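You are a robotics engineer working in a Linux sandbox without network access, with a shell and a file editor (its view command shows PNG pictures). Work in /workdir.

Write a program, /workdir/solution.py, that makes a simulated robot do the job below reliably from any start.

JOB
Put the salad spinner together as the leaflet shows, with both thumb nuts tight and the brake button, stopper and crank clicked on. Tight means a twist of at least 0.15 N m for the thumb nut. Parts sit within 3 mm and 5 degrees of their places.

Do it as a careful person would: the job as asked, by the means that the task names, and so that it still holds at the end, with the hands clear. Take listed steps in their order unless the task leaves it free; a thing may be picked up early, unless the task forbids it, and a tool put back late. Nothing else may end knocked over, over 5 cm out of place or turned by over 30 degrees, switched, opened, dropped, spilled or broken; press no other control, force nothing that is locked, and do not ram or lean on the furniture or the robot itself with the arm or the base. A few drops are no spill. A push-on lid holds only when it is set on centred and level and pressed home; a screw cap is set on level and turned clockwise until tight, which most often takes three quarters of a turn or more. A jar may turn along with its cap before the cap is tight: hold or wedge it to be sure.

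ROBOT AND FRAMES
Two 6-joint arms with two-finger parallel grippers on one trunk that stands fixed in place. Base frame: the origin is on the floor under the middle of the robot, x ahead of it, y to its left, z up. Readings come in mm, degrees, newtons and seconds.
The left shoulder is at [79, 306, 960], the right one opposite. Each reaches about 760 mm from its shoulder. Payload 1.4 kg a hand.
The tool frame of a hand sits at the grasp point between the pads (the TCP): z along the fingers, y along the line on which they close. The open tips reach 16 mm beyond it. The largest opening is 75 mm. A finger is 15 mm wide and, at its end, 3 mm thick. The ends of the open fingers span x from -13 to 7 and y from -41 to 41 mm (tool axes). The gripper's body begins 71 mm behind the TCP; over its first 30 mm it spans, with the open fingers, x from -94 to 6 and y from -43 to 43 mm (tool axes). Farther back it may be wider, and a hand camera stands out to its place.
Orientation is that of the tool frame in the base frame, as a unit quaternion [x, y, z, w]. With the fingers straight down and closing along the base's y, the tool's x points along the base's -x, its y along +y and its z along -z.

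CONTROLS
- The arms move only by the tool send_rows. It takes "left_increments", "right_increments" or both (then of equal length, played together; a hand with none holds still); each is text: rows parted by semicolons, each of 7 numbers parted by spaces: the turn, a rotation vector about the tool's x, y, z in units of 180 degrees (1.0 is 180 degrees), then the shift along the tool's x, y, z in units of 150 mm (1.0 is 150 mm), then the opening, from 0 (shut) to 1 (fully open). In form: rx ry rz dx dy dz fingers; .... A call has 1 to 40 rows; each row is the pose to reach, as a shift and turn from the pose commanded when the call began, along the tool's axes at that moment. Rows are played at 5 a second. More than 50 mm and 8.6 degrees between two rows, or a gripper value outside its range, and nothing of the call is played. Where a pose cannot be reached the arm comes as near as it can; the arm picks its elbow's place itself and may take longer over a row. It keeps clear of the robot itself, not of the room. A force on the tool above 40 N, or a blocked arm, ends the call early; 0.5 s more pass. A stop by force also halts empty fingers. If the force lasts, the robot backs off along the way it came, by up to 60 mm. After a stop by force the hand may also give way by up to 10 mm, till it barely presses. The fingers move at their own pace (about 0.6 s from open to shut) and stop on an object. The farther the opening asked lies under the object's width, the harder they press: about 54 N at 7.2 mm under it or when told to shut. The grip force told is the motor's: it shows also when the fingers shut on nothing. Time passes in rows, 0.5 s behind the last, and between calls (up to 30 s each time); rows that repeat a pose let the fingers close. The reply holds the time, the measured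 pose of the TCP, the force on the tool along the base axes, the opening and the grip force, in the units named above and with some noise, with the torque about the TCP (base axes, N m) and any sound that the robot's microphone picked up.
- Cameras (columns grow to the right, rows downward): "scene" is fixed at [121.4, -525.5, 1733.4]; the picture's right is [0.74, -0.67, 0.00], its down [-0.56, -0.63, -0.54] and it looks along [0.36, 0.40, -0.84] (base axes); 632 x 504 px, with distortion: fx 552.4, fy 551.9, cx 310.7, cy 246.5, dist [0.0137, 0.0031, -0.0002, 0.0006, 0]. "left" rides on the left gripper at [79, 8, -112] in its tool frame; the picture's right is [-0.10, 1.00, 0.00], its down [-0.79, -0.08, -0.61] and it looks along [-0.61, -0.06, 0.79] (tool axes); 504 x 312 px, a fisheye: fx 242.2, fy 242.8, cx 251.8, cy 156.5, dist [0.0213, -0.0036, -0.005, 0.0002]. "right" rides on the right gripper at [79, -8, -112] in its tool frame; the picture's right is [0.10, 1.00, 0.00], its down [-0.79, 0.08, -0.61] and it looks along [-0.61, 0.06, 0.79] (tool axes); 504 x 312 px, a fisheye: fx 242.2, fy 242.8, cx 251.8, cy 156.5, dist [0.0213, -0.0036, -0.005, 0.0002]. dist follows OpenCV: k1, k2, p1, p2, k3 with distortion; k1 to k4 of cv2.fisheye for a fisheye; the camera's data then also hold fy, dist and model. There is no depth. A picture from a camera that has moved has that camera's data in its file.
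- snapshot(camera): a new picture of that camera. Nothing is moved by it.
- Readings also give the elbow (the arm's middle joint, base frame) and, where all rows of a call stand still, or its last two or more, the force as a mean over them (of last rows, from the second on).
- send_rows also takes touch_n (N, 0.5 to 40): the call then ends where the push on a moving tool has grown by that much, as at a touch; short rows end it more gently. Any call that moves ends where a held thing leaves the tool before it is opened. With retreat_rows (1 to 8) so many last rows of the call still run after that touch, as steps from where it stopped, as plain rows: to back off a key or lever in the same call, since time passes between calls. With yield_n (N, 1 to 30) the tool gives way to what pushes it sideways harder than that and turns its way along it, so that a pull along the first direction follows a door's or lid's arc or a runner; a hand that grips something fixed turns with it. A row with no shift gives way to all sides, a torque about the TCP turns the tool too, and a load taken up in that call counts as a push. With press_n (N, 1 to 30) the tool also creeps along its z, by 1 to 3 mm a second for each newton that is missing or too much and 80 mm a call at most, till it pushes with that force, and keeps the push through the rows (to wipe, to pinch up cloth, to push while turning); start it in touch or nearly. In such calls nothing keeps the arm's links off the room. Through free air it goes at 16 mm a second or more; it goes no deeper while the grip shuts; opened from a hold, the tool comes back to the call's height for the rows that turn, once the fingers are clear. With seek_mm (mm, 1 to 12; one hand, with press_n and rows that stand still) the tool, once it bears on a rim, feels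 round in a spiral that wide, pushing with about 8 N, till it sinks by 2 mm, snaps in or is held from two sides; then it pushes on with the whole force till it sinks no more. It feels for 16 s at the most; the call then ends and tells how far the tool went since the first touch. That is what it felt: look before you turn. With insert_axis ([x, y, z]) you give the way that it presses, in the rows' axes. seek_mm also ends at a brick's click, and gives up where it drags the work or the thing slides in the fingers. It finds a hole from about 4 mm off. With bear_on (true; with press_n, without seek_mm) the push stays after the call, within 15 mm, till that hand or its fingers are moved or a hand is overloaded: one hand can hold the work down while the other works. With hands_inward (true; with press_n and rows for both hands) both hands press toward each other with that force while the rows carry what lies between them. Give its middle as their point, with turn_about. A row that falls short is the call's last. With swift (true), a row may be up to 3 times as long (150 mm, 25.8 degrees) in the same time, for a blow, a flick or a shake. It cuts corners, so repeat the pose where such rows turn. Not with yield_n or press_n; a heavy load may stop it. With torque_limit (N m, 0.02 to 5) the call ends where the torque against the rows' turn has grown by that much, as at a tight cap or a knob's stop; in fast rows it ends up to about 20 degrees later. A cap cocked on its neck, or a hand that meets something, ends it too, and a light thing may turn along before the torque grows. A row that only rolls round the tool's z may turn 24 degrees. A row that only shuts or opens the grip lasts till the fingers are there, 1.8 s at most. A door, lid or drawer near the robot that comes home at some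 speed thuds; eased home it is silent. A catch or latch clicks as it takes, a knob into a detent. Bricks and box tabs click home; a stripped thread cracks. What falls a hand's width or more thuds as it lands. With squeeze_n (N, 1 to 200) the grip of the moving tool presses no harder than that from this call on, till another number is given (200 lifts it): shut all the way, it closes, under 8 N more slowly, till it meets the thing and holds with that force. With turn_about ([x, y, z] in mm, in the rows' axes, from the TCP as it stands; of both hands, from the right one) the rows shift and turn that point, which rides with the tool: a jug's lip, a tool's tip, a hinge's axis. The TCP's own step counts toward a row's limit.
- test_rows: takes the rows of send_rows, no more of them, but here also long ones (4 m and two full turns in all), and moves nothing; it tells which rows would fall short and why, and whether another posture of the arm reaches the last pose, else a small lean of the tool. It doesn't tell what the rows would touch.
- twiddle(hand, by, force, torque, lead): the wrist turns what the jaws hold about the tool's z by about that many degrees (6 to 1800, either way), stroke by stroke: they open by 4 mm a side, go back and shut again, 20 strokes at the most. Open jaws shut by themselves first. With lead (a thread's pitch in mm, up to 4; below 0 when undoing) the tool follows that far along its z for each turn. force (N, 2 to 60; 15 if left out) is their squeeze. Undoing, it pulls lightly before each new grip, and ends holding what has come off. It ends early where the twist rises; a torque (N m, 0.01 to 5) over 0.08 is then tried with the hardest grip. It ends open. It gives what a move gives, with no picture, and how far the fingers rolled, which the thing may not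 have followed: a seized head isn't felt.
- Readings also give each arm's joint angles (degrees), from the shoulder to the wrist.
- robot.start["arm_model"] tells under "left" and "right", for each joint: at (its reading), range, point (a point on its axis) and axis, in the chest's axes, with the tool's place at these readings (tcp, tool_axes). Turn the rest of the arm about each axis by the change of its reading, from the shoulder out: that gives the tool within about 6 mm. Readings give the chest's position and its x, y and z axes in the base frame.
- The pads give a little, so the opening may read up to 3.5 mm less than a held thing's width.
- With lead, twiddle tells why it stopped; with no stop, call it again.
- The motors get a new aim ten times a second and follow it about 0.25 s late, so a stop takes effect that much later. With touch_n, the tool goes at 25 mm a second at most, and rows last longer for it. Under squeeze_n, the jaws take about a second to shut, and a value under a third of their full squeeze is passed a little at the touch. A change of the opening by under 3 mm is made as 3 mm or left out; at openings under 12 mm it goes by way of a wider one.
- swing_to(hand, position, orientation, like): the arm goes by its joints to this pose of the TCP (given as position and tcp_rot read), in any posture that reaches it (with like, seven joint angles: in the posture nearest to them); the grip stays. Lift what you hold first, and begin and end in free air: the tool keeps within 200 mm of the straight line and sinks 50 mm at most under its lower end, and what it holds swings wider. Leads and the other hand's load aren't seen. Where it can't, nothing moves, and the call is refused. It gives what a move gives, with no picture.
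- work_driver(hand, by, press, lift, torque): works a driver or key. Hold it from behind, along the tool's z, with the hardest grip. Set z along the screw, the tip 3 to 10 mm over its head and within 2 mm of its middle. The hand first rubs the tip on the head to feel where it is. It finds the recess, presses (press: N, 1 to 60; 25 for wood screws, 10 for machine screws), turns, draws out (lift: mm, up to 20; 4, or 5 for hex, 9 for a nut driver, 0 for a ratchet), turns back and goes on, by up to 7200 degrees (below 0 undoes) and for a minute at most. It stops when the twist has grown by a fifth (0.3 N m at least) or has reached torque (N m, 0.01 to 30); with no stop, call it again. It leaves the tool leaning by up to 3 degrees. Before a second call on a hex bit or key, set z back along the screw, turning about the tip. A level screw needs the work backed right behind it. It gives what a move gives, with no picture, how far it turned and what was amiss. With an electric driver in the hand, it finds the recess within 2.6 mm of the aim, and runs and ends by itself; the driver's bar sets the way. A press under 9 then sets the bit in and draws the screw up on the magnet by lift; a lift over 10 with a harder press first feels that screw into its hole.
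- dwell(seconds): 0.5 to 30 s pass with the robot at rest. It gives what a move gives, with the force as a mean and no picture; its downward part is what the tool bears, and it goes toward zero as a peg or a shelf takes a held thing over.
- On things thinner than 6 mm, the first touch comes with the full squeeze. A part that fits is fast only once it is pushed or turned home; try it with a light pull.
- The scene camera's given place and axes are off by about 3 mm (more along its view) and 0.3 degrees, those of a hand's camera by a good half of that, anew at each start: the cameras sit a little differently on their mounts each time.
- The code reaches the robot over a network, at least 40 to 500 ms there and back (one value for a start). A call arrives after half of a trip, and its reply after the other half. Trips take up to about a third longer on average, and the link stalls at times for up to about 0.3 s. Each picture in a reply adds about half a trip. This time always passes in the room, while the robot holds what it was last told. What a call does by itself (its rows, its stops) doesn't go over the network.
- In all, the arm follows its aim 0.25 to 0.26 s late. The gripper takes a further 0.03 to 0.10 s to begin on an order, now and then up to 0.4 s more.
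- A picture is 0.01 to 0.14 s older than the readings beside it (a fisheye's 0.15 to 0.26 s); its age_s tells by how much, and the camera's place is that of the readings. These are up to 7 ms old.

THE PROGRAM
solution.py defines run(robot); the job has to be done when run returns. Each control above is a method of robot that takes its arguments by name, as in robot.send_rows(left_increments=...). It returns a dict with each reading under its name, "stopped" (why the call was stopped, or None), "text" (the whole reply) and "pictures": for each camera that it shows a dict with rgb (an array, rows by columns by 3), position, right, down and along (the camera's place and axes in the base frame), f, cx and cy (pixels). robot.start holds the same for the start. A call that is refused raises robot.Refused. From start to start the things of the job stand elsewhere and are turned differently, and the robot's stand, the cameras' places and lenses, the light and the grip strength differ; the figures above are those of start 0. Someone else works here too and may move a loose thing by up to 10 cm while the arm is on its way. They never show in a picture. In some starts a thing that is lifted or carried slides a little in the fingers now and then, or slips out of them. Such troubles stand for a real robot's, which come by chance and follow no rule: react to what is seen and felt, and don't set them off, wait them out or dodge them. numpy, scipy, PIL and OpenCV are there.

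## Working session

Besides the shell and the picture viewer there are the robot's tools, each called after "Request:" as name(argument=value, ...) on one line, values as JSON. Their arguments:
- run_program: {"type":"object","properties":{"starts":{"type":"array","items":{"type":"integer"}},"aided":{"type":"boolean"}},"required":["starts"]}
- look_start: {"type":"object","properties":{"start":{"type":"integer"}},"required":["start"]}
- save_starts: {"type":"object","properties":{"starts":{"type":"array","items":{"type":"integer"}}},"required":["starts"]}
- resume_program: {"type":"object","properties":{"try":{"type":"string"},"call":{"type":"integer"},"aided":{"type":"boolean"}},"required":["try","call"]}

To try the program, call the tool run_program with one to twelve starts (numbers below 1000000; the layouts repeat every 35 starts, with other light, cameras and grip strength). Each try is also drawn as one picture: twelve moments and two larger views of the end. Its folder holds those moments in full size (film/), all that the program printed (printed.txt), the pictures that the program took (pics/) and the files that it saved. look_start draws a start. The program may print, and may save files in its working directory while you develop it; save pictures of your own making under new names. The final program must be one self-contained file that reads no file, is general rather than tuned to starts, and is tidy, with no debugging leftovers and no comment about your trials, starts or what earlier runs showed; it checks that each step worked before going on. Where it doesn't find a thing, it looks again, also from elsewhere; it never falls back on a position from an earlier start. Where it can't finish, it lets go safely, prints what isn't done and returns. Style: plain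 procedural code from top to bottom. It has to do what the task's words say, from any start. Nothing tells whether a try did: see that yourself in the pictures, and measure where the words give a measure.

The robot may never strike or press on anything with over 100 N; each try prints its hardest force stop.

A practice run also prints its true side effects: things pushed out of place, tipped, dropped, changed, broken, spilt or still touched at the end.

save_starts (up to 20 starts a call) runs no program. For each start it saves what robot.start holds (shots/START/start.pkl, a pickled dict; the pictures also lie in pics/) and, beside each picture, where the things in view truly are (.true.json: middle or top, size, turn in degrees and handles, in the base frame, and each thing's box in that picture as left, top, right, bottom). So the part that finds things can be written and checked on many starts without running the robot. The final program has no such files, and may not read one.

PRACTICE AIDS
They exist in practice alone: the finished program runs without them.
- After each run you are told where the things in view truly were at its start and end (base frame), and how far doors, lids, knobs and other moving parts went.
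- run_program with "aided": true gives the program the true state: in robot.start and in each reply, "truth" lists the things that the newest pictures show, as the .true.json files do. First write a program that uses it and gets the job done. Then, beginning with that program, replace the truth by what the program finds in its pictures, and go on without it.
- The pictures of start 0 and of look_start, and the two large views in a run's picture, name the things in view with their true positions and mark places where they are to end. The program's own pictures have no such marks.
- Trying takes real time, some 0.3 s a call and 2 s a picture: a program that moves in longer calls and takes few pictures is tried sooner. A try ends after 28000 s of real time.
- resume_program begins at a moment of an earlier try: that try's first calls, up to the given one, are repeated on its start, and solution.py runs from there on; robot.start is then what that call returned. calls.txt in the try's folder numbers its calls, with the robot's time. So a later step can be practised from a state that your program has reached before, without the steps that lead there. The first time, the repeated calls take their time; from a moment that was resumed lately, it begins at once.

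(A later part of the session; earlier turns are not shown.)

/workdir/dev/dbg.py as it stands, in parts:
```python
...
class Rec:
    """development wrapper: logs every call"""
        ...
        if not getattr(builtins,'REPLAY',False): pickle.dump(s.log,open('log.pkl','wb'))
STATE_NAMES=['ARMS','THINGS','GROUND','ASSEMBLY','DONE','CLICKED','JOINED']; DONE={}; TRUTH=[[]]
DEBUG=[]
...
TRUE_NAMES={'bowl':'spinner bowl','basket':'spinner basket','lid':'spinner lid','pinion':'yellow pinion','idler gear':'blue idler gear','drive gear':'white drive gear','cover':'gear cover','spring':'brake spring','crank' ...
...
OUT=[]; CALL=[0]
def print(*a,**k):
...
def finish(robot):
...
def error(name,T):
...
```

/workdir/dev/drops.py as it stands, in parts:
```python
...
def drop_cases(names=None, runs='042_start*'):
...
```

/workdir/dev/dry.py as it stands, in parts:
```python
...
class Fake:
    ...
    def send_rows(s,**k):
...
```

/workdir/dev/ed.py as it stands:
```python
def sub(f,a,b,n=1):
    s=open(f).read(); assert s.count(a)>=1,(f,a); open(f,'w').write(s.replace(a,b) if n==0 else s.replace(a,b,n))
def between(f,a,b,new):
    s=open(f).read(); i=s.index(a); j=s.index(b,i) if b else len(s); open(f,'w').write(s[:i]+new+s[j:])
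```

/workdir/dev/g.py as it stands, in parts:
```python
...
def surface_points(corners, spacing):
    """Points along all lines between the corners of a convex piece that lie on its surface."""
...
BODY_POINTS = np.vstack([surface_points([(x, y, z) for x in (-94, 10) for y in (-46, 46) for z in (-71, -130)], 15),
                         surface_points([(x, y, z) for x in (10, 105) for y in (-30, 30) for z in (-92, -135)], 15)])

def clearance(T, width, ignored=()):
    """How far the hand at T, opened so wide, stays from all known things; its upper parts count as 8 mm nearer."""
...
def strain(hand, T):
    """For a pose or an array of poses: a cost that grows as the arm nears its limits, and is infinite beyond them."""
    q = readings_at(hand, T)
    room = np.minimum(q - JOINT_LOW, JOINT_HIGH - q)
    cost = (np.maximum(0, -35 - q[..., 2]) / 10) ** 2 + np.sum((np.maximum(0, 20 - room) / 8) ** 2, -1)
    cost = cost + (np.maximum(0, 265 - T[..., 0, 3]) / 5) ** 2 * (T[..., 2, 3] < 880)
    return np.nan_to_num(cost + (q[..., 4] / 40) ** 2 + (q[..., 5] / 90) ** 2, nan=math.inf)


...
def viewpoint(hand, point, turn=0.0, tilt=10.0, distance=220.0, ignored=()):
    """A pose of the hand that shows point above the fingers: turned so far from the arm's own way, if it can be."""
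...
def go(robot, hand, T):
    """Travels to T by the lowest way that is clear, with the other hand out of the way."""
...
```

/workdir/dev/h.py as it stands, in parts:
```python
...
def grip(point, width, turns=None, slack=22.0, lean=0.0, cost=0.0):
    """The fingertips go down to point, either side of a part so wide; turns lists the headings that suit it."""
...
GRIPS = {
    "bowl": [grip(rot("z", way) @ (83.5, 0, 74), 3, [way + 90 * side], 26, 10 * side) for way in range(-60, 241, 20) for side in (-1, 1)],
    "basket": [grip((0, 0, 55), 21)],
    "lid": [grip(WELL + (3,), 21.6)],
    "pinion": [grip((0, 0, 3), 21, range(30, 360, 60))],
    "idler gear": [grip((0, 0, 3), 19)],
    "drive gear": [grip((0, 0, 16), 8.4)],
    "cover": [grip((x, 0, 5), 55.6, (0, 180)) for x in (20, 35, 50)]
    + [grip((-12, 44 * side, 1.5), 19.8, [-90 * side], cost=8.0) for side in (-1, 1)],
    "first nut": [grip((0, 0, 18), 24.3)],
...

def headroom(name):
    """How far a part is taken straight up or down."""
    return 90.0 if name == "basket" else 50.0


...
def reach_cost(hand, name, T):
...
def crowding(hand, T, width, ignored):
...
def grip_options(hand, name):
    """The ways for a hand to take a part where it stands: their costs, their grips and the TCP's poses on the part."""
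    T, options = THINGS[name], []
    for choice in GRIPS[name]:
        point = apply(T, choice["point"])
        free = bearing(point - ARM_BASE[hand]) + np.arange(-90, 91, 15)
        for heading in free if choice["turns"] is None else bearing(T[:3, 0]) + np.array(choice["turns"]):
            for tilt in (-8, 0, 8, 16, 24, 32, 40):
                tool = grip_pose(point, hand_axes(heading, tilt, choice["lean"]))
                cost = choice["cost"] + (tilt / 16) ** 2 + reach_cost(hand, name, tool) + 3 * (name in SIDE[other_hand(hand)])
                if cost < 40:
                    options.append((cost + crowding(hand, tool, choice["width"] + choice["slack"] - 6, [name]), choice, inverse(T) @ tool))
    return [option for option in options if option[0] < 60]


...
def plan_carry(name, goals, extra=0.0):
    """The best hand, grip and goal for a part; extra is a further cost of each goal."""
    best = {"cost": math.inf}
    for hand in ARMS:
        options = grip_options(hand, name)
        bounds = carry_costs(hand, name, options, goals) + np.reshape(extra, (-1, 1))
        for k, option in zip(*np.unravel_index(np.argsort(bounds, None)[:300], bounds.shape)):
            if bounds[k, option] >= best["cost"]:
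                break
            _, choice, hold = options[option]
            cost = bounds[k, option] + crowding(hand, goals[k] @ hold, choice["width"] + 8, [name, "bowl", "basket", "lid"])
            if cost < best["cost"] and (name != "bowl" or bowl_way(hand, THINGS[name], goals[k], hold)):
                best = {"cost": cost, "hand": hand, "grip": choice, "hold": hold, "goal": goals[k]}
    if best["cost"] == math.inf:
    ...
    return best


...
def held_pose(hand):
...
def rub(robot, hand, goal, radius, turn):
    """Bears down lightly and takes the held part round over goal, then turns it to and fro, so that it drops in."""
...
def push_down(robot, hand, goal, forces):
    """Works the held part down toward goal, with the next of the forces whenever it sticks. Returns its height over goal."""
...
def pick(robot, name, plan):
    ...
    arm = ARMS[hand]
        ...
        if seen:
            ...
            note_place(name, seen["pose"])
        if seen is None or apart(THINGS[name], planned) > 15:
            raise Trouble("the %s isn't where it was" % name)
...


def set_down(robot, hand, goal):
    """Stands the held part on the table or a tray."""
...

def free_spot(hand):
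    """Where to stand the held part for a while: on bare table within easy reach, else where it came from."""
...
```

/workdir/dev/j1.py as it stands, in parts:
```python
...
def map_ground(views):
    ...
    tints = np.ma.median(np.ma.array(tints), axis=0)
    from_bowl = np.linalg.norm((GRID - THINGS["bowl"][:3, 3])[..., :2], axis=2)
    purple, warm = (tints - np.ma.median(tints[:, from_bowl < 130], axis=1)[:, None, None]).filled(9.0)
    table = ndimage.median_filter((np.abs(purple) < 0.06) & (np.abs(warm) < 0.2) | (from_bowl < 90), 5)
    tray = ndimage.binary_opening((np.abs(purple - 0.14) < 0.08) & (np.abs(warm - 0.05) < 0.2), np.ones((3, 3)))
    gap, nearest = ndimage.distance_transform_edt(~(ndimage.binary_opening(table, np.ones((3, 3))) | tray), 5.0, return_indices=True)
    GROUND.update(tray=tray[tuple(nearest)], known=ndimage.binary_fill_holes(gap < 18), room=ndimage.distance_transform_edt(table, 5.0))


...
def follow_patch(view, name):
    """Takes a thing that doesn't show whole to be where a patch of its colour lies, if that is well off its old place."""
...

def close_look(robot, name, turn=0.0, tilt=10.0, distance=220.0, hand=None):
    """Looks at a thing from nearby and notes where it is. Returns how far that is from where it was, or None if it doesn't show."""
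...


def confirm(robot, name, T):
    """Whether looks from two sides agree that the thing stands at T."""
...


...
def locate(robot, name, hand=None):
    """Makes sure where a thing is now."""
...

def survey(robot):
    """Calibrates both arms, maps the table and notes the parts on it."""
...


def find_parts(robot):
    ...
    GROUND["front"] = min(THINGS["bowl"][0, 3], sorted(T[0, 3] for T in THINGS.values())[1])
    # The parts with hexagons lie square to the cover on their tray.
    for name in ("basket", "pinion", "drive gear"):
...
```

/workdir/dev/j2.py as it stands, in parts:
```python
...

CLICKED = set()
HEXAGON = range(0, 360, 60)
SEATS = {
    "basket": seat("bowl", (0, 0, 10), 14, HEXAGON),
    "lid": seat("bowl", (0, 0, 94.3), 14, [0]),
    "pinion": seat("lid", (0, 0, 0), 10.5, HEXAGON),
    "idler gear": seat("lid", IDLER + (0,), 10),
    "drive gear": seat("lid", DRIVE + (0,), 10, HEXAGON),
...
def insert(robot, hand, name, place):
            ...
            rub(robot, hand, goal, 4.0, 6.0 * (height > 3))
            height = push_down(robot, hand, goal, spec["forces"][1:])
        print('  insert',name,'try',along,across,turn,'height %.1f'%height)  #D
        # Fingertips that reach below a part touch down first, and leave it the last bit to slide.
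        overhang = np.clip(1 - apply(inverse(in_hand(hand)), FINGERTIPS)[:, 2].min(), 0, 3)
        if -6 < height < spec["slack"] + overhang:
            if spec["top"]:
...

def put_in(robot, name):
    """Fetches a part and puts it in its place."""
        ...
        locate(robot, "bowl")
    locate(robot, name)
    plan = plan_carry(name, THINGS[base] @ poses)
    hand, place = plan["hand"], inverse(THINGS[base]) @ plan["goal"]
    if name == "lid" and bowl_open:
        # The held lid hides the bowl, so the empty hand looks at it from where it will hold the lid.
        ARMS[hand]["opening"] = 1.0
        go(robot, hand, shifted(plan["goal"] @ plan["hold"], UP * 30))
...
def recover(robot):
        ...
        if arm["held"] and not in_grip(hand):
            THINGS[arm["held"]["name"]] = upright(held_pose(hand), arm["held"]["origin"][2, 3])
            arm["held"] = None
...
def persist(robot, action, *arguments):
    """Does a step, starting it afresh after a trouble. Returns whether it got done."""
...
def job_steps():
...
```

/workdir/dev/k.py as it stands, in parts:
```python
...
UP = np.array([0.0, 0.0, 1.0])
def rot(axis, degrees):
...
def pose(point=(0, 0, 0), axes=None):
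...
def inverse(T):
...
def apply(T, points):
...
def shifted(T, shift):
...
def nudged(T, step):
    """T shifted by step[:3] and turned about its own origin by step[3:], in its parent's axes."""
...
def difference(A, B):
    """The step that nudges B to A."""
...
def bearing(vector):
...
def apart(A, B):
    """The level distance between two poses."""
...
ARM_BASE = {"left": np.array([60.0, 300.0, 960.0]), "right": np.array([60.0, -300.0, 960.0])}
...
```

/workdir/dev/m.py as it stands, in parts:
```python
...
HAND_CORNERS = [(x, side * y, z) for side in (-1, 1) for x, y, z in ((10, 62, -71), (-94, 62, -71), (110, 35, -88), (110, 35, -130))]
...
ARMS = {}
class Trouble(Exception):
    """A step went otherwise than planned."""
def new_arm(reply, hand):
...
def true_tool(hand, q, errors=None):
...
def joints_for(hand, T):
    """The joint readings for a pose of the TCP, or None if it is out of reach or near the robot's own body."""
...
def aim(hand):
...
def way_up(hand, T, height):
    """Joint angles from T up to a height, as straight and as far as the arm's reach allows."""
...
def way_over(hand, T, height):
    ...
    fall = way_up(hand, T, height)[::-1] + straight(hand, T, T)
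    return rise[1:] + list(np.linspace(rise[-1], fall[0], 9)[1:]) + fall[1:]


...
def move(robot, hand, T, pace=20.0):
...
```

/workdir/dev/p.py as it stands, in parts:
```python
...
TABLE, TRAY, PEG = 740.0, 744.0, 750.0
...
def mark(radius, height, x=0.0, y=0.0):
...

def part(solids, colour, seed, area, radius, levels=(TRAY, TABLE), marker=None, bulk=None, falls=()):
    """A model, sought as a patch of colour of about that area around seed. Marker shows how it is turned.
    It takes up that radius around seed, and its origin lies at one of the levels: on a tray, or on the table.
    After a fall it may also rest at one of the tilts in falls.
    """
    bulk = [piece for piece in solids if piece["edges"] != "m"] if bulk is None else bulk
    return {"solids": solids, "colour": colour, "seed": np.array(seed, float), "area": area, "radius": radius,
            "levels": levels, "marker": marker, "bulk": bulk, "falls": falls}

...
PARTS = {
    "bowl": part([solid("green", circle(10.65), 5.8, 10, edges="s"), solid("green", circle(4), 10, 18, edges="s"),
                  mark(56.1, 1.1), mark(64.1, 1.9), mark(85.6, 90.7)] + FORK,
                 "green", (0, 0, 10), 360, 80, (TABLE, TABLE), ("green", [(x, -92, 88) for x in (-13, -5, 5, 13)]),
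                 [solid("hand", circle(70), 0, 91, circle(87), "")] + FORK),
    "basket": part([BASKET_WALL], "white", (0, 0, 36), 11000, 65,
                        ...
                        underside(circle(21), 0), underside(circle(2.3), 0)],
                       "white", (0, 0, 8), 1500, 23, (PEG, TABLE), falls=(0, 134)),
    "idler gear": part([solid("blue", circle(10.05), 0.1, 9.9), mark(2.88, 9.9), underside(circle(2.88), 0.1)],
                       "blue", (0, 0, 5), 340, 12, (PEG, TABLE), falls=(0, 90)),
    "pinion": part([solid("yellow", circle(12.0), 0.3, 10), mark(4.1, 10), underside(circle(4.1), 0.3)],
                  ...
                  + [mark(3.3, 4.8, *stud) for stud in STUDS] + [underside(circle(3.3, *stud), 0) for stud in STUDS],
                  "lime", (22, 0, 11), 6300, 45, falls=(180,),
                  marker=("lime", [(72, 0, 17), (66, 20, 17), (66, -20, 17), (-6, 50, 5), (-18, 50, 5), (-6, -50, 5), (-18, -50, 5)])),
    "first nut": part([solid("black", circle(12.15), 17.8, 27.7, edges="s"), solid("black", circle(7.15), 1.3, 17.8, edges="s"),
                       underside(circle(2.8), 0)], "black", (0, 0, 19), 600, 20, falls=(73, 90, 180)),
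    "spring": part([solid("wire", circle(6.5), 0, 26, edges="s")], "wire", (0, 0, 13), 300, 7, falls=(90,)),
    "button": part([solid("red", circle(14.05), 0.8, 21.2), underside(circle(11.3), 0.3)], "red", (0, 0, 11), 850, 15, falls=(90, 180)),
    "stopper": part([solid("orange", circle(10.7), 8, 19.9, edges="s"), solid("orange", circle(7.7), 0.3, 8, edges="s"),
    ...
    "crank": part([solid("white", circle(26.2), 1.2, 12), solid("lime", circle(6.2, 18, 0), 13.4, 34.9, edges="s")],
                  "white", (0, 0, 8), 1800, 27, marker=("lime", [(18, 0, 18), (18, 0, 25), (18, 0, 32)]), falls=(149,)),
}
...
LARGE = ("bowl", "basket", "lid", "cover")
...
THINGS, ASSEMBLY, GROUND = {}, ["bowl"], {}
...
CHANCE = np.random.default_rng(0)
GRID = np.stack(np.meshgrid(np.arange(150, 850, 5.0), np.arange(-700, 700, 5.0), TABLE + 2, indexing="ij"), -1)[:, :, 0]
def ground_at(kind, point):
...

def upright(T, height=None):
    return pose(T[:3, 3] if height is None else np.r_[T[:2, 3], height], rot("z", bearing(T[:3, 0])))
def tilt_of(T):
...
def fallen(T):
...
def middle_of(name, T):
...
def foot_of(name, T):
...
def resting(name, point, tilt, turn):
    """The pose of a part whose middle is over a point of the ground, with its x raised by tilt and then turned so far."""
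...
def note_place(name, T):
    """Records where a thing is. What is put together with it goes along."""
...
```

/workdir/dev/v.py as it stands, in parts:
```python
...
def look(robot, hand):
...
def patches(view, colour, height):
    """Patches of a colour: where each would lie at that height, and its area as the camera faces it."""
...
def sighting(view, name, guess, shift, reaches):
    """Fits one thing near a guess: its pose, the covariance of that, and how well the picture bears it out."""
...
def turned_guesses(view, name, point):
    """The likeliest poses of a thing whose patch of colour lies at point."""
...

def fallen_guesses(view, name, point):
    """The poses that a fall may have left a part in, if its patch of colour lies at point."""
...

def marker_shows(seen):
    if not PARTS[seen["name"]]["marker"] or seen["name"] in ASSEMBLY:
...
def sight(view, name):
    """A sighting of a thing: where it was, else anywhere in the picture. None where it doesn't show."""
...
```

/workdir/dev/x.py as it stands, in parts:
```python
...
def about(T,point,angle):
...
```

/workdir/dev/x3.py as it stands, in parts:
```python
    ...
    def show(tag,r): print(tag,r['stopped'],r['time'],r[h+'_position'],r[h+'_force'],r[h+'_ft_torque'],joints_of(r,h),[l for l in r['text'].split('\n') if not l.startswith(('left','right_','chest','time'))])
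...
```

View /tmp/a.png

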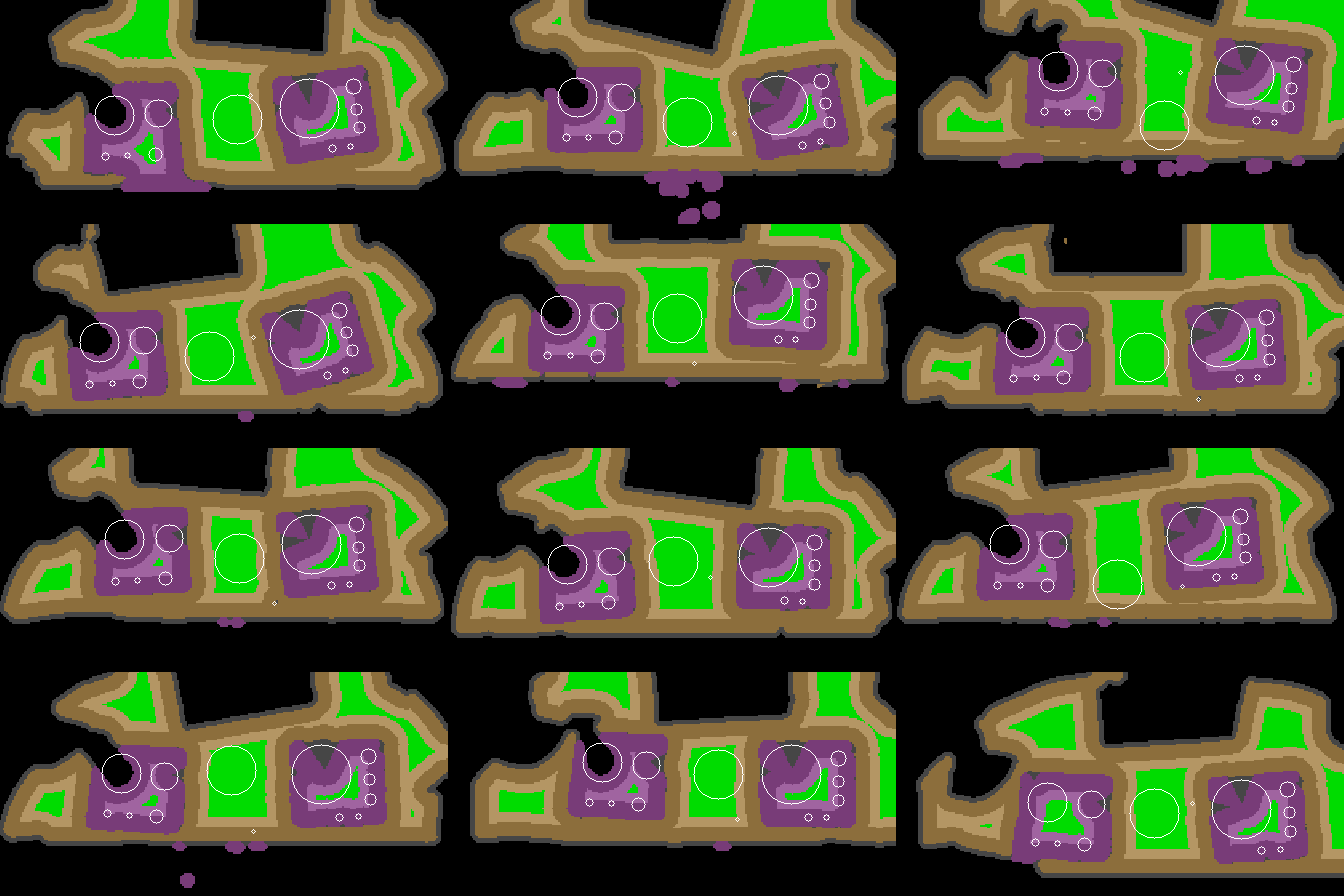

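```bash
cd /workdir/dev; cat > e71.py <<'E'
from ed import *
# ---- parts
sub('p.py','''def part(solids, colour, seed, area, radius, levels=(TRAY, TABLE), marker=None, bulk=None, falls=()):''',
 '''def part(solids, colour, seed, area, radius, levels=(TRAY, TABLE), marker=None, bulk=None, falls=None):''')
sub('p.py','''    After a fall it may also rest at one of the tilts in falls.
''','''    Falls lists the tilts that it may rest at after a fall, each with the tilts to let it go at so that it rights itself.
''')
sub('p.py','"bulk": bulk, "falls": falls}','"bulk": bulk, "falls": {0: ()} | (falls or {})}')
sub('p.py','falls=(0, 134)','falls={134: (50,)}')
sub('p.py','falls=(0, 90)','falls={90: (25,)}',0)
sub('p.py','falls=(180,)','falls={90: (40,), 180: (66, 89)}')
sub('p.py','falls=(73, 90, 180)','falls={73: (4,), 90: (9,), 180: (98,)}')
sub('p.py','falls=(90,)','falls={90: (10,)}')
sub('p.py','falls=(90, 180)','falls={90: (12,), 180: (102,)}',0)
sub('p.py','falls=(149,)','falls={149: (62,)}')
sub('p.py','''def upright(T, height=None):''','''def ground_height(point):
    return TRAY if ground_at("tray", point) else TABLE


def distance_map(point):
    return np.linalg.norm((GRID - point)[..., :2], axis=2)


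def on_lid(point):
    return "lid" in ASSEMBLY and math.dist(point[:2], THINGS["lid"][:2, 3]) < 85 and point[2] > THINGS["lid"][2, 3] - 1


def upright(T, height=None):''')
# ---- looking
between('v.py','def fallen_guesses','def marker_shows','''def at_height(view, point, height):
    """Where the sight line through a point meets a height."""
    line = point - view["camera"][:3, 3]
    return point + line * (height - point[2]) / line[2]


def fallen_guesses(view, name, point):
    """The poses that a fall may have left a part in, if its patch of colour lies on the sight line through point."""
    grounds, guesses = [ground_height(point)] + [THINGS["lid"][2, 3] for _ in {"lid"} & set(ASSEMBLY)], []
    for tilt in PARTS[name]["falls"]:
        rise = middle_of(name, resting(name, np.zeros(3), tilt, 0))[2]
        under = [at_height(view, point, ground + rise) - UP * rise for ground in grounds]
        under = under[-1] if on_lid(under[-1]) else under[0]
        turns = range(0, 360, 20)
        if tilt % 180 == 0 and not PARTS[name]["marker"]:
            turns = [bearing(point - view["camera"][:3, 3]) + CHANCE.uniform(-40, 40)]
        guesses += [resting(name, under, tilt, turn) for turn in turns]
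    return guesses


def stands_free(name, point):
    """Whether a thing could stand at point: on the table, a tray or the fitted lid, and not where another thing is."""
    others = [other for other in THINGS if other != name and not (name in ASSEMBLY and other in ASSEMBLY)
              and not (on_lid(point) and other in ASSEMBLY and other in LARGE)]
    return (170 < point[0] < 800 and (not GROUND or name in LARGE or ground_at("known", point))
            and all(math.dist(point[:2], middle_of(other, THINGS[other])[:2]) > PARTS[other]["radius"] for other in others))


def search_picture(view, name):
    """All sightings of a thing that a picture offers, the best first."""
    model, eye, found = PARTS[name], view["camera"][:3, 3], []
    levels = np.array([THINGS[name][2, 3]] * 2 if name in ASSEMBLY[1:] else model["levels"]) + model["seed"][2]
    loose = "front" in GROUND and name not in ASSEMBLY and len(model["falls"]) > 1

    def plausible(middle):
        size = area / model["area"] * (math.dist(middle, eye) / math.dist(point, eye)) ** 2
        return 0.35 < size < 2.0 and math.dist(middle, eye) < (560 if name in LARGE else 420) and stands_free(name, middle)

    for point, area in patches(view, model["colour"], levels[0]):
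        if area > 0.3 * model["area"]:
            middle = at_height(view, point, levels[1]) if GROUND and not ground_at("tray", point) else point
            guesses = turned_guesses(view, name, middle) if plausible(middle) else []
            if loose:
                guesses += [guess for guess in fallen_guesses(view, name, point) if plausible(middle_of(name, guess))]
            for guess in guesses:
                seen = sighting(view, name, guess, 12, (20, 14, 9, 5, 3, 2, 2) if name in LARGE else (6, 4, 3, 2, 2))
                if seen["quality"] > 0.6 and (name != "bowl" or seen["key"].sum() >= max(12, 0.5 * len(seen["key"]))):
                    found.append(seen)
    return sorted(found, key=lambda seen: -seen["quality"])


''')
# ---- motion
sub('m.py','''    return rise[1:] + list(np.linspace(rise[-1], fall[0], 9)[1:]) + fall[1:]
''','''    least = min(true_tool(hand, q)[2, 3] for q in (rise[-1], fall[0])) - 15
    across = [([q] + way_up(hand, true_tool(hand, q), least))[-1] for q in np.linspace(rise[-1], fall[0], 9)[1:]]
    return rise[1:] + across + fall[1:]
''')
sub('g.py','''surface_points([(x, y, z) for x in (10, 105) for y in (-30, 30) for z in (-92, -135)], 15)])''',
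'''surface_points([(x, y, z) for x in (10, 105) for y in (-30, 30) for z in (-92, -135)], 15),
                         surface_points([(x, y, z) for x in (-84, -4) for y in (-40, 40) for z in (-130, -260)], 25)])''')
sub('g.py','''    return np.nan_to_num(cost + (q''','''    cost = np.where((T[..., 2, :3] @ np.transpose(HAND_CORNERS)).min(-1) + T[..., 2, 3] < TABLE, math.inf, cost)
    return np.nan_to_num(cost + (q''')
# ---- handling
sub('h.py','''    "cover": [grip((x, 0, 5), 55.6, (0, 180)) for x in (20, 35, 50)]
    + [grip((-12, 44 * side, 1.5), 19.8, [-90 * side], cost=8.0) for side in (-1, 1)],''',
'''    "cover": [grip((x, 0, 5), 55.6, (0, 180), cost=(x - 20) / 10) for x in (20, 35, 50)]
    + [grip((-12, 44 * side, -1), 19.8, [-90 * side], cost=14.0) for side in (-1, 1)],''')
sub('h.py','''

def headroom(name):''','''# Where on its axis a fallen part is taken, and how wide it is there.
SIDE_GRIPS = {"pinion": ((0, 0, 5), 22), "idler gear": ((0, 0, 5), 19), "drive gear": ((0, 0, 5), 44), "cover": ((55, 0, 9), 55.6),
              "first nut": ((0, 0, 22.7), 24.3), "second nut": ((0, 0, 22.7), 24.3), "spring": ((0, 0, 15), 12),
              "button": ((0, 0, 12), 28), "stopper": ((0, 0, 14), 21.4), "crank": ((0, 0, 6), 52.4)}


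def side_grip(name):
    """The grip on a fallen part: across the axis that it has tipped about."""
    T, (point, width) = THINGS[name], SIDE_GRIPS[name]
    depth = min(5.0, apply(T, point)[2] - foot_of(name, T) - 2.5)
    return grip(point - depth * T[2, :3], width, (0, 180), min(22.0, 74 - width))


def headroom(name):''')
sub('h.py','''    for choice in GRIPS[name]:
        point''','''    for choice in [side_grip(name)] if fallen(T) else GRIPS[name]:
        point''')
sub('h.py','''bearing(T[:3, 0]) + np.array(choice["turns"]):
            for tilt in (-8, 0, 8, 16, 24, 32, 40):''','''bearing(T[:3, 1]) - 90 + np.array(choice["turns"]):
            for tilt in range(-40, 45, 4) if fallen(T) else range(-8, 41, 8):''')
sub('h.py','''            cost = bounds[k, option] + crowding(hand, goals[k] @ hold, choice["width"] + 8, [name, "bowl", "basket", "lid"])
''','''            bases = ["bowl", "lid"] if apart(goals[k], THINGS["bowl"]) < 80 else []
            cost = bounds[k, option] + crowding(hand, goals[k] @ hold, choice["width"] + 8, [name] + bases)
''')
sub('h.py','''        if seen is None or apart(THINGS[name], planned) > 15:''','''        if seen is None or apart(THINGS[name], planned) > 15 or np.linalg.norm(difference(THINGS[name], planned)[3:]) > 20:''')
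between('h.py','def free_spot',None,'''def benches(name, tilt):
    """Poses at that tilt for a part to be let go at, on level ground with room round about; and what each costs."""
    radius = PARTS[name]["radius"]
    free = (GROUND["level"] > 1.4 * radius + 15) & (GRID[..., 0] > GROUND["front"])
    for other, T in THINGS.items():
        if other != name:
            free &= distance_map(middle_of(other, T)) > PARTS[other]["radius"] + max(60, 1.6 * radius)
    leaning = resting(name, np.array([-radius * (tilt > 30), 0, 0]), tilt, 0)
    goals = np.array([pose(np.r_[point[:2], ground_height(point)], rot("z", turn)) @ leaning
                      for point in GRID[::4, ::4][free[::4, ::4]] for turn in range(0, 360, 30)]).reshape(-1, 4, 4)
    return goals, (np.linalg.norm(goals[:, None, :2, 3] - [base[:2] for base in ARM_BASE.values()], axis=2).min(1) / 200) ** 2


def free_spot(hand):
    """Where to stand the held part for a while: on level ground within easy reach, else where it came from."""
    held = ARMS[hand]["held"]
    if held["name"] in LARGE:
        return held["origin"]
    goals, costs = benches(held["name"], 0)
    tools = goals @ inverse(held["place"])
    costs = costs + reach_cost(hand, held["name"], tools)
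    return next((goals[k] for k in np.argsort(costs)[:200]
                 if costs[k] < 40 and crowding(hand, tools[k], held["width"] + 22, ()) == 0), held["origin"])
''')
# ---- survey
sub('j1.py','''    from_bowl = np.linalg.norm((GRID - THINGS["bowl"][:3, 3])[..., :2], axis=2)
''','''    from_bowl = distance_map(THINGS["bowl"][:3, 3])
''')
sub('j1.py','''    gap, nearest =''','''    for name in {"basket", "lid"} & set(THINGS):
        tray |= distance_map(THINGS[name][:3, 3]) < 0.9 * PARTS[name]["radius"]
    gap, nearest =''')
between('j1.py','def close_look','def confirm','''def look_at(robot, name, turn, tilt, distance, hand=None):
    point = apply(THINGS[name], (0, -20, 60) if name == "bowl" else PARTS[name]["seed"])
    hand = hand or ("left" if point[1] > 0 else "right")
    go(robot, hand, viewpoint(hand, point, turn, tilt, distance, ["bowl", "basket"] if name in ("bowl", "basket") else [name]))
    return look(robot, hand)


def close_look(robot, name, turn, tilt, distance, hand=None):
    """Looks at a thing from nearby and notes where it is. Returns how far that is from where it was, or None if it doesn't show."""
    view = look_at(robot, name, turn, tilt, distance, hand)
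    seen = sight(view, name)
    print('  look',name,view['side'],seen and ('q%.2f'%seen['quality'],difference(seen['pose'],THINGS[name]).round(1),error(name,seen['pose'])))  #D
    if seen is None:
        if name in ASSEMBLY and name in LARGE:
            follow_patch(view, name)
        return None
    shift = math.dist(middle_of(name, seen["pose"])[:2], middle_of(name, THINGS[name])[:2])
    note_place(name, seen["pose"])
    return shift


''')
sub('j1.py','''def survey(robot):''','''def likeliest_pose(views, name):
    """Of the poses that a loose part may have near its noted place, the one that the views together bear out best."""
    middle = middle_of(name, THINGS[name])
    poses = [THINGS[name]] + [seen["pose"] for view in views for seen in search_picture(view, name)[:6]
                              if math.dist(middle_of(name, seen["pose"]), middle) < 20 + PARTS[name]["radius"] / 2]
    # Upside down a part shows more edges, which are harder to match in full.
    scores = [np.mean([sighting(view, name, T, 2, (3, 2, 2))["quality"] for view in views]) + 0.06 * (tilt_of(T) > 170) for T in poses]
    print('  examine',name,' '.join('%.0f:%.2f'%(tilt_of(poses[k]),scores[k]) for k in np.argsort(scores)[::-1] if all(abs(tilt_of(poses[k])-tilt_of(poses[j]))>9 or scores[j]<=scores[k] for j in range(len(poses)))),error(name,poses[np.argmax(scores)]))  #D
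    return poses[np.argmax(scores)]


def examine(robot, name):
    """Finds how a loose part lies, by looking at it from three sides."""
    locate(robot, name)
    note_place(name, likeliest_pose([look_at(robot, name, turn, 15, 250 if name in LARGE else 190) for turn in (-35, 35, 0)], name))


def survey(robot):''')
sub('j1.py','''    # The parts with hexagons''','''    pegs = [distance_map(THINGS[name][:3, 3]) for name in ("pinion", "idler gear", "drive gear")]
    trays = ndimage.distance_transform_edt(GROUND["tray"] & GROUND["known"], 5.0) - 10
    GROUND["level"] = np.maximum(GROUND["room"], np.min([trays] + pegs, 0))
    # The parts with hexagons''')
# ---- job
sub('j2.py','CLICKED = set()','TRIED, CLICKED = set(), set()')
sub('j2.py','''def put_in(robot, name):''','''def stand_up(robot, name):
    """Turns a part upright if it has fallen over, by as much at a time as the wrist allows."""
    falls = PARTS[name]["falls"]
    for _ in range(5):
        examine(robot, name)
        if not fallen(THINGS[name]):
            return
        lying = min(falls, key=lambda tilt: abs(tilt - tilt_of(THINGS[name])))
        # Where the hand can't tip it as it lies, it is first laid elsewhere and turned another way.
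        choices = [benches(name, tilt) for tilt in falls[lying] + (lying,)]
        extra = [costs + more for (_, costs), more in zip(choices, (0, 15)[:len(choices) - 1] + (40,))]
        plan = plan_carry(name, np.concatenate([goals for goals, _ in choices]), np.concatenate(extra))
        print('  stand up',name,'from',lying,'to %.0f'%tilt_of(plan['goal']),plan['goal'][:3,3].round())  #D
        pick(robot, name, plan)
        set_down(robot, plan["hand"], plan["goal"])
        THINGS[name] = plan["goal"]
    raise Trouble("the %s won't stand upright" % name)


def put_in(robot, name):''')
sub('j2.py','''    locate(robot, name)
    plan = plan_carry(name, THINGS[base] @ poses)
''','''    locate(robot, name)
    if name in SIDE_GRIPS and (name in TRIED or fallen(THINGS[name])):
        stand_up(robot, name)
    TRIED.add(name)
    plan = plan_carry(name, THINGS[base] @ poses)
''')
sub('j2.py','''            height = push_down(robot, hand, goal, spec["forces"][1:])
''','''            height = push_down(robot, hand, goal, spec["forces"][1:])
        elif spec["top"] and height > 5:
            rub(robot, hand, goal, 1.5 + count % 2 * 1.5, 0)
            height = push_down(robot, hand, goal, spec["forces"][1:])
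''')
sub('j2.py','''upright(held_pose(hand), arm["held"]["origin"][2, 3])''','''upright(held_pose(hand), PARTS[arm["held"]["name"]]["levels"][0])''')
sub('dbg.py',"'CLICKED',","'CLICKED','TRIED',")
E
python3 e71.py && ./mk.sh r1.py && grep -n "apply(T, PARTS\[name\]\[\"seed\"\])\|apply(THINGS\[name\], PARTS\[name\]\[\"seed\"\])" *.py | grep -v "^t[0-9]\|^e[0-9]" | cut -c1-150
```

```text
j1.py:63:            point = apply(THINGS[name], PARTS[name]["seed"]) + UP * (30 if name == "bowl" else 0)
j1.py:108:    model, old = PARTS[name], apply(THINGS[name], PARTS[name]["seed"])
j2.py:50:    others = {name: apply(T, PARTS[name]["seed"]) for name, T in THINGS.items() if name != "bowl"}
j2.py:193:        point = apply(THINGS[name], PARTS[name]["seed"])
p.py:115:    return apply(T, PARTS[name]["seed"])
```

```bash
cd /workdir/dev; cat > e72.py <<'E'
from ed import *
sub('v.py','''    grounds, guesses = [ground_height(point)] + [THINGS["lid"][2, 3] for _ in {"lid"} & set(ASSEMBLY)], []
    for tilt in PARTS[name]["falls"]:
        rise = middle_of(name, resting(name, np.zeros(3), tilt, 0))[2]
        under = [at_height(view, point, ground + rise) - UP * rise for ground in grounds]
        under = under[-1] if on_lid(under[-1]) else under[0]
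''','''    guesses = []
    for tilt in PARTS[name]["falls"]:
        rise = middle_of(name, resting(name, np.zeros(3), tilt, 0))[2]
        under = at_height(view, point, THINGS["lid"][2, 3] + rise) - UP * rise if "lid" in ASSEMBLY else point
        if not on_lid(under):
            under = at_height(view, point, ground_height(point) + rise) - UP * rise
''')
sub('j1.py','point = apply(THINGS[name], PARTS[name]["seed"]) + UP','point = middle_of(name, THINGS[name]) + UP')
sub('j1.py','PARTS[name], apply(THINGS[name], PARTS[name]["seed"])','PARTS[name], middle_of(name, THINGS[name])')
sub('j2.py','{name: apply(T, PARTS[name]["seed"]) for','{name: middle_of(name, T) for')
sub('j2.py','point = apply(THINGS[name], PARTS[name]["seed"])','point = middle_of(name, THINGS[name])')
E
python3 e72.py
cat > r3.py <<'E'
def mine(robot, name):
    robot.snapshot(camera='scene')
    known = [T[:3, 3] for other, T in THINGS.items() if other != name and 'nut' in other]
    C = [t for t in TRUTH[0] if t['name'] == TRUE_NAMES.get(name, 'thumb nut') and 'centre' in t]
    t = next((t for t in C if 'nut' not in name or all(math.dist(t['centre'][:2], p[:2]) > 20 for p in known)), None)
    return t and (t['centre'], 'tilt', t['tilt'])

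def flip(robot, name):
    global fallen
    locate(robot, name)
    real = fallen; fallen = lambda T: True
    try: plan = plan_carry(name, *benches(name, 110))
    finally: fallen = real
    pick(robot, name, plan); set_down(robot, plan['hand'], plan['goal']); THINGS[name] = upright(plan['goal'], TRAY)

def drop(robot, name, rng):
    locate(robot, name)
    plan = plan_carry(name, THINGS['lid'] @ SEATS[name]["poses"]); hand = plan["hand"]; arm = ARMS[hand]
    pick(robot, name, plan)
    origin = arm["held"]["origin"]; T = aim(hand)
    for _ in range(40):
        P = nudged(shifted(aim(hand), UP * rng.uniform(0, 30)), np.r_[0, 0, 0, rot('z', rng.uniform(0, 360))[:, 0] * rng.uniform(45, 65)])
        if joints_for(hand, P) is not None and clearance(P, 75) > 15: T = P; break
    move(robot, hand, T)
    rows = lambda o, n: "; ".join(["0 0 0 0 0 0 %g" % o] * n)
    robot.send_rows(**{hand + "_increments": rows(0, 2)}, squeeze_n=1)
    arm["reply"] = robot.send_rows(**{hand + "_increments": rows(1, 12)}, squeeze_n=200)
    arm.update(held=None, opening=1.0); THINGS[name] = origin

def run(robot):
    robot = Rec(robot); report = []
    try:
        ARMS.update({hand: new_arm(robot.start, hand) for hand in ARM_BASE})
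        rng = np.random.default_rng(int(abs(robot.start['left_position'][0]) * 10))
        for text, *step in job_steps()[:5]:
            if not persist(robot, *step): raise Trouble(text)
        robot.mark('parts')
        for name in ['cover'] + list(rng.permutation(['drive gear', 'crank', 'first nut', 'button', 'stopper', 'spring'])[:4]):
            name = str(name)
            try:
                flip(robot, name) if name == 'cover' else drop(robot, name, rng)
            except (Trouble, robot.Refused) as trouble:
                print('setup trouble', name, trouble); persist(robot, clear_hands); continue
            a = mine(robot, name); print('DROP', name, a); n = len(OUT)
            if a and a[2] < 10 and rng.uniform() < 0.5: continue
            ok = persist(robot, stand_up, name)
            b = mine(robot, name); print('STOOD', name, ok, b)
            report.append('%s %s>%s %s t%d' % (name, a and a[2], b and b[2], 'ok' if ok else 'NO', sum('trouble:' in l for l in OUT[n:])))
            if not ok: persist(robot, clear_hands)
        print('end', report)
    except Exception as e:
        print(traceback.format_exc()[-1500:]); print('FAILED',repr(e))
    finish(robot)
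E
./mk.sh r3.py
cat > t72.py <<'E'
from drops import *
import sol,time
sol.print=print
for run,name,t,views,origin in drop_cases(sys.argv[1].split(',')):
    GROUND['front']=0; t0=time.time()
    THINGS[name]=pose(np.array(t['centre'])-PARTS[name]['seed']*[1,1,0],origin[:3,:3]); THINGS[name][2,3]=origin[2,3]
    TRUTH[0]=views[-1]['truth']
    T=likeliest_pose(views[1:],name)
    print(run,name,'true',t['tilt'],'got %.0f'%tilt_of(T),'%.0fs'%(time.time()-t0),'' if abs(tilt_of(T)-t['tilt'])<26 else '  <<<<')
E
python3 t72.py "cover,crank,button" 2>&1 | cut -c1-150
```

```text
  examine crank 0:0.85 E[0.5 1.1 0.5 y0 t0]
205 crank true 0 got 0 2s 
  examine button 90:0.80 0:0.32 E[-0.8 11.1 10.6 y0 t90]
205 button true 90 got 90 1s 
  examine cover 0:0.94 E[0.0 -0.6 0.7 y-0 t0]
207 cover true 0 got 0 6s 
  examine button 180:0.89 0:0.85 E[0.7 -0.0 21.7 y0 t180]
207 button true 180 got 180 1s 
  examine button 0:0.89 E[-2.3 -2.3 -0.3 y0 t0]
210 button true 0 got 0 1s 
  examine cover 0:0.96 0:0.96 E[2.0 3.8 0.8 y1 t0]
211 cover true 0 got 0 7s 
  examine crank 0:0.44 E[6.9 -8.7 -7.7 y3 t15]
211 crank true 15 got 0 2s 
  examine button 90:0.85 0:0.36 E[2.3 -14.1 10.5 y0 t90]
211 button true 90 got 90 2s 
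  examine button 90:0.85 0:0.34 E[1.1 9.2 10.6 y0 t90]
212 button true 90 got 90 1s 
  examine cover 0:0.93 E[-1.6 -0.5 0.4 y0 t0]
213 cover true 0 got 0 7s 
  examine crank 0:0.78 E[3.3 -0.5 -0.7 y3 t0]
213 crank true 0 got 0 2s 
  examine button 180:0.93 0:0.88 E[0.2 0.0 21.7 y0 t180]
213 button true 180 got 180 1s 
  examine crank 0:0.83 0:0.83 0:0.83 E[0.1 -1.0 -0.7 y2 t0]
214 crank true 0 got 0 2s 
  examine button 90:0.85 0:0.33 E[1.7 -11.1 10.6 y0 t90]
214 button true 90 got 90 1s 
  examine cover 0:0.96 E[-0.3 -0.6 0.3 y0 t0]
215 cover true 0 got 0 7s 
  examine crank 0:0.52 E[0.0 0.0 0.0 y10 t0]
215 crank true 0 got 0 2s 
  examine button 0:0.87 E[-0.2 -1.5 -0.3 y0 t0]
215 button true 0 got 0 1s 
  examine cover 0:0.96 179:0.55 E[0.5 -0.9 0.6 y0 t0]
216 cover true 0 got 0 7s 
  examine crank 0:0.79 E[1.7 -0.1 -0.7 y0 t0]
216 crank true 0 got 0 2s 
  examine button 0:0.88 0:0.88 E[0.0 0.0 0.4 y0 t0]
216 button true 0 got 0 1s 
  examine crank 0:0.74 E[2.6 -0.5 0.5 y2 t0]
217 crank true 0 got 0 2s 
  examine button 0:0.86 0:0.86 E[0.0 0.0 1.2 y0 t0]
217 button true 0 got 0 1s 
  examine crank 0:0.75 E[-0.1 0.2 0.5 y3 t0]
218 crank true 0 got 0 3s 
  examine button 0:0.42 E[0.0 0.0 -4.7 y0 t25]
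218 button true 25 got 0 1s 
  examine cover 0:0.97 0:0.97 0:0.97 0:0.97 0:0.97 178:0.59 E[-0.2 1.5 0.8 y0 t0]
219 cover true 0 got 0 7s 
  examine crank 0:0.69 E[3.3 -0.6 0.5 y5 t0]
219 crank true 0 got 0 2s 
  examine button 90:0.69 0:0.32 E[10.7 4.1 10.6 y0 t90]
219 button true 90 got 90 2s 
```

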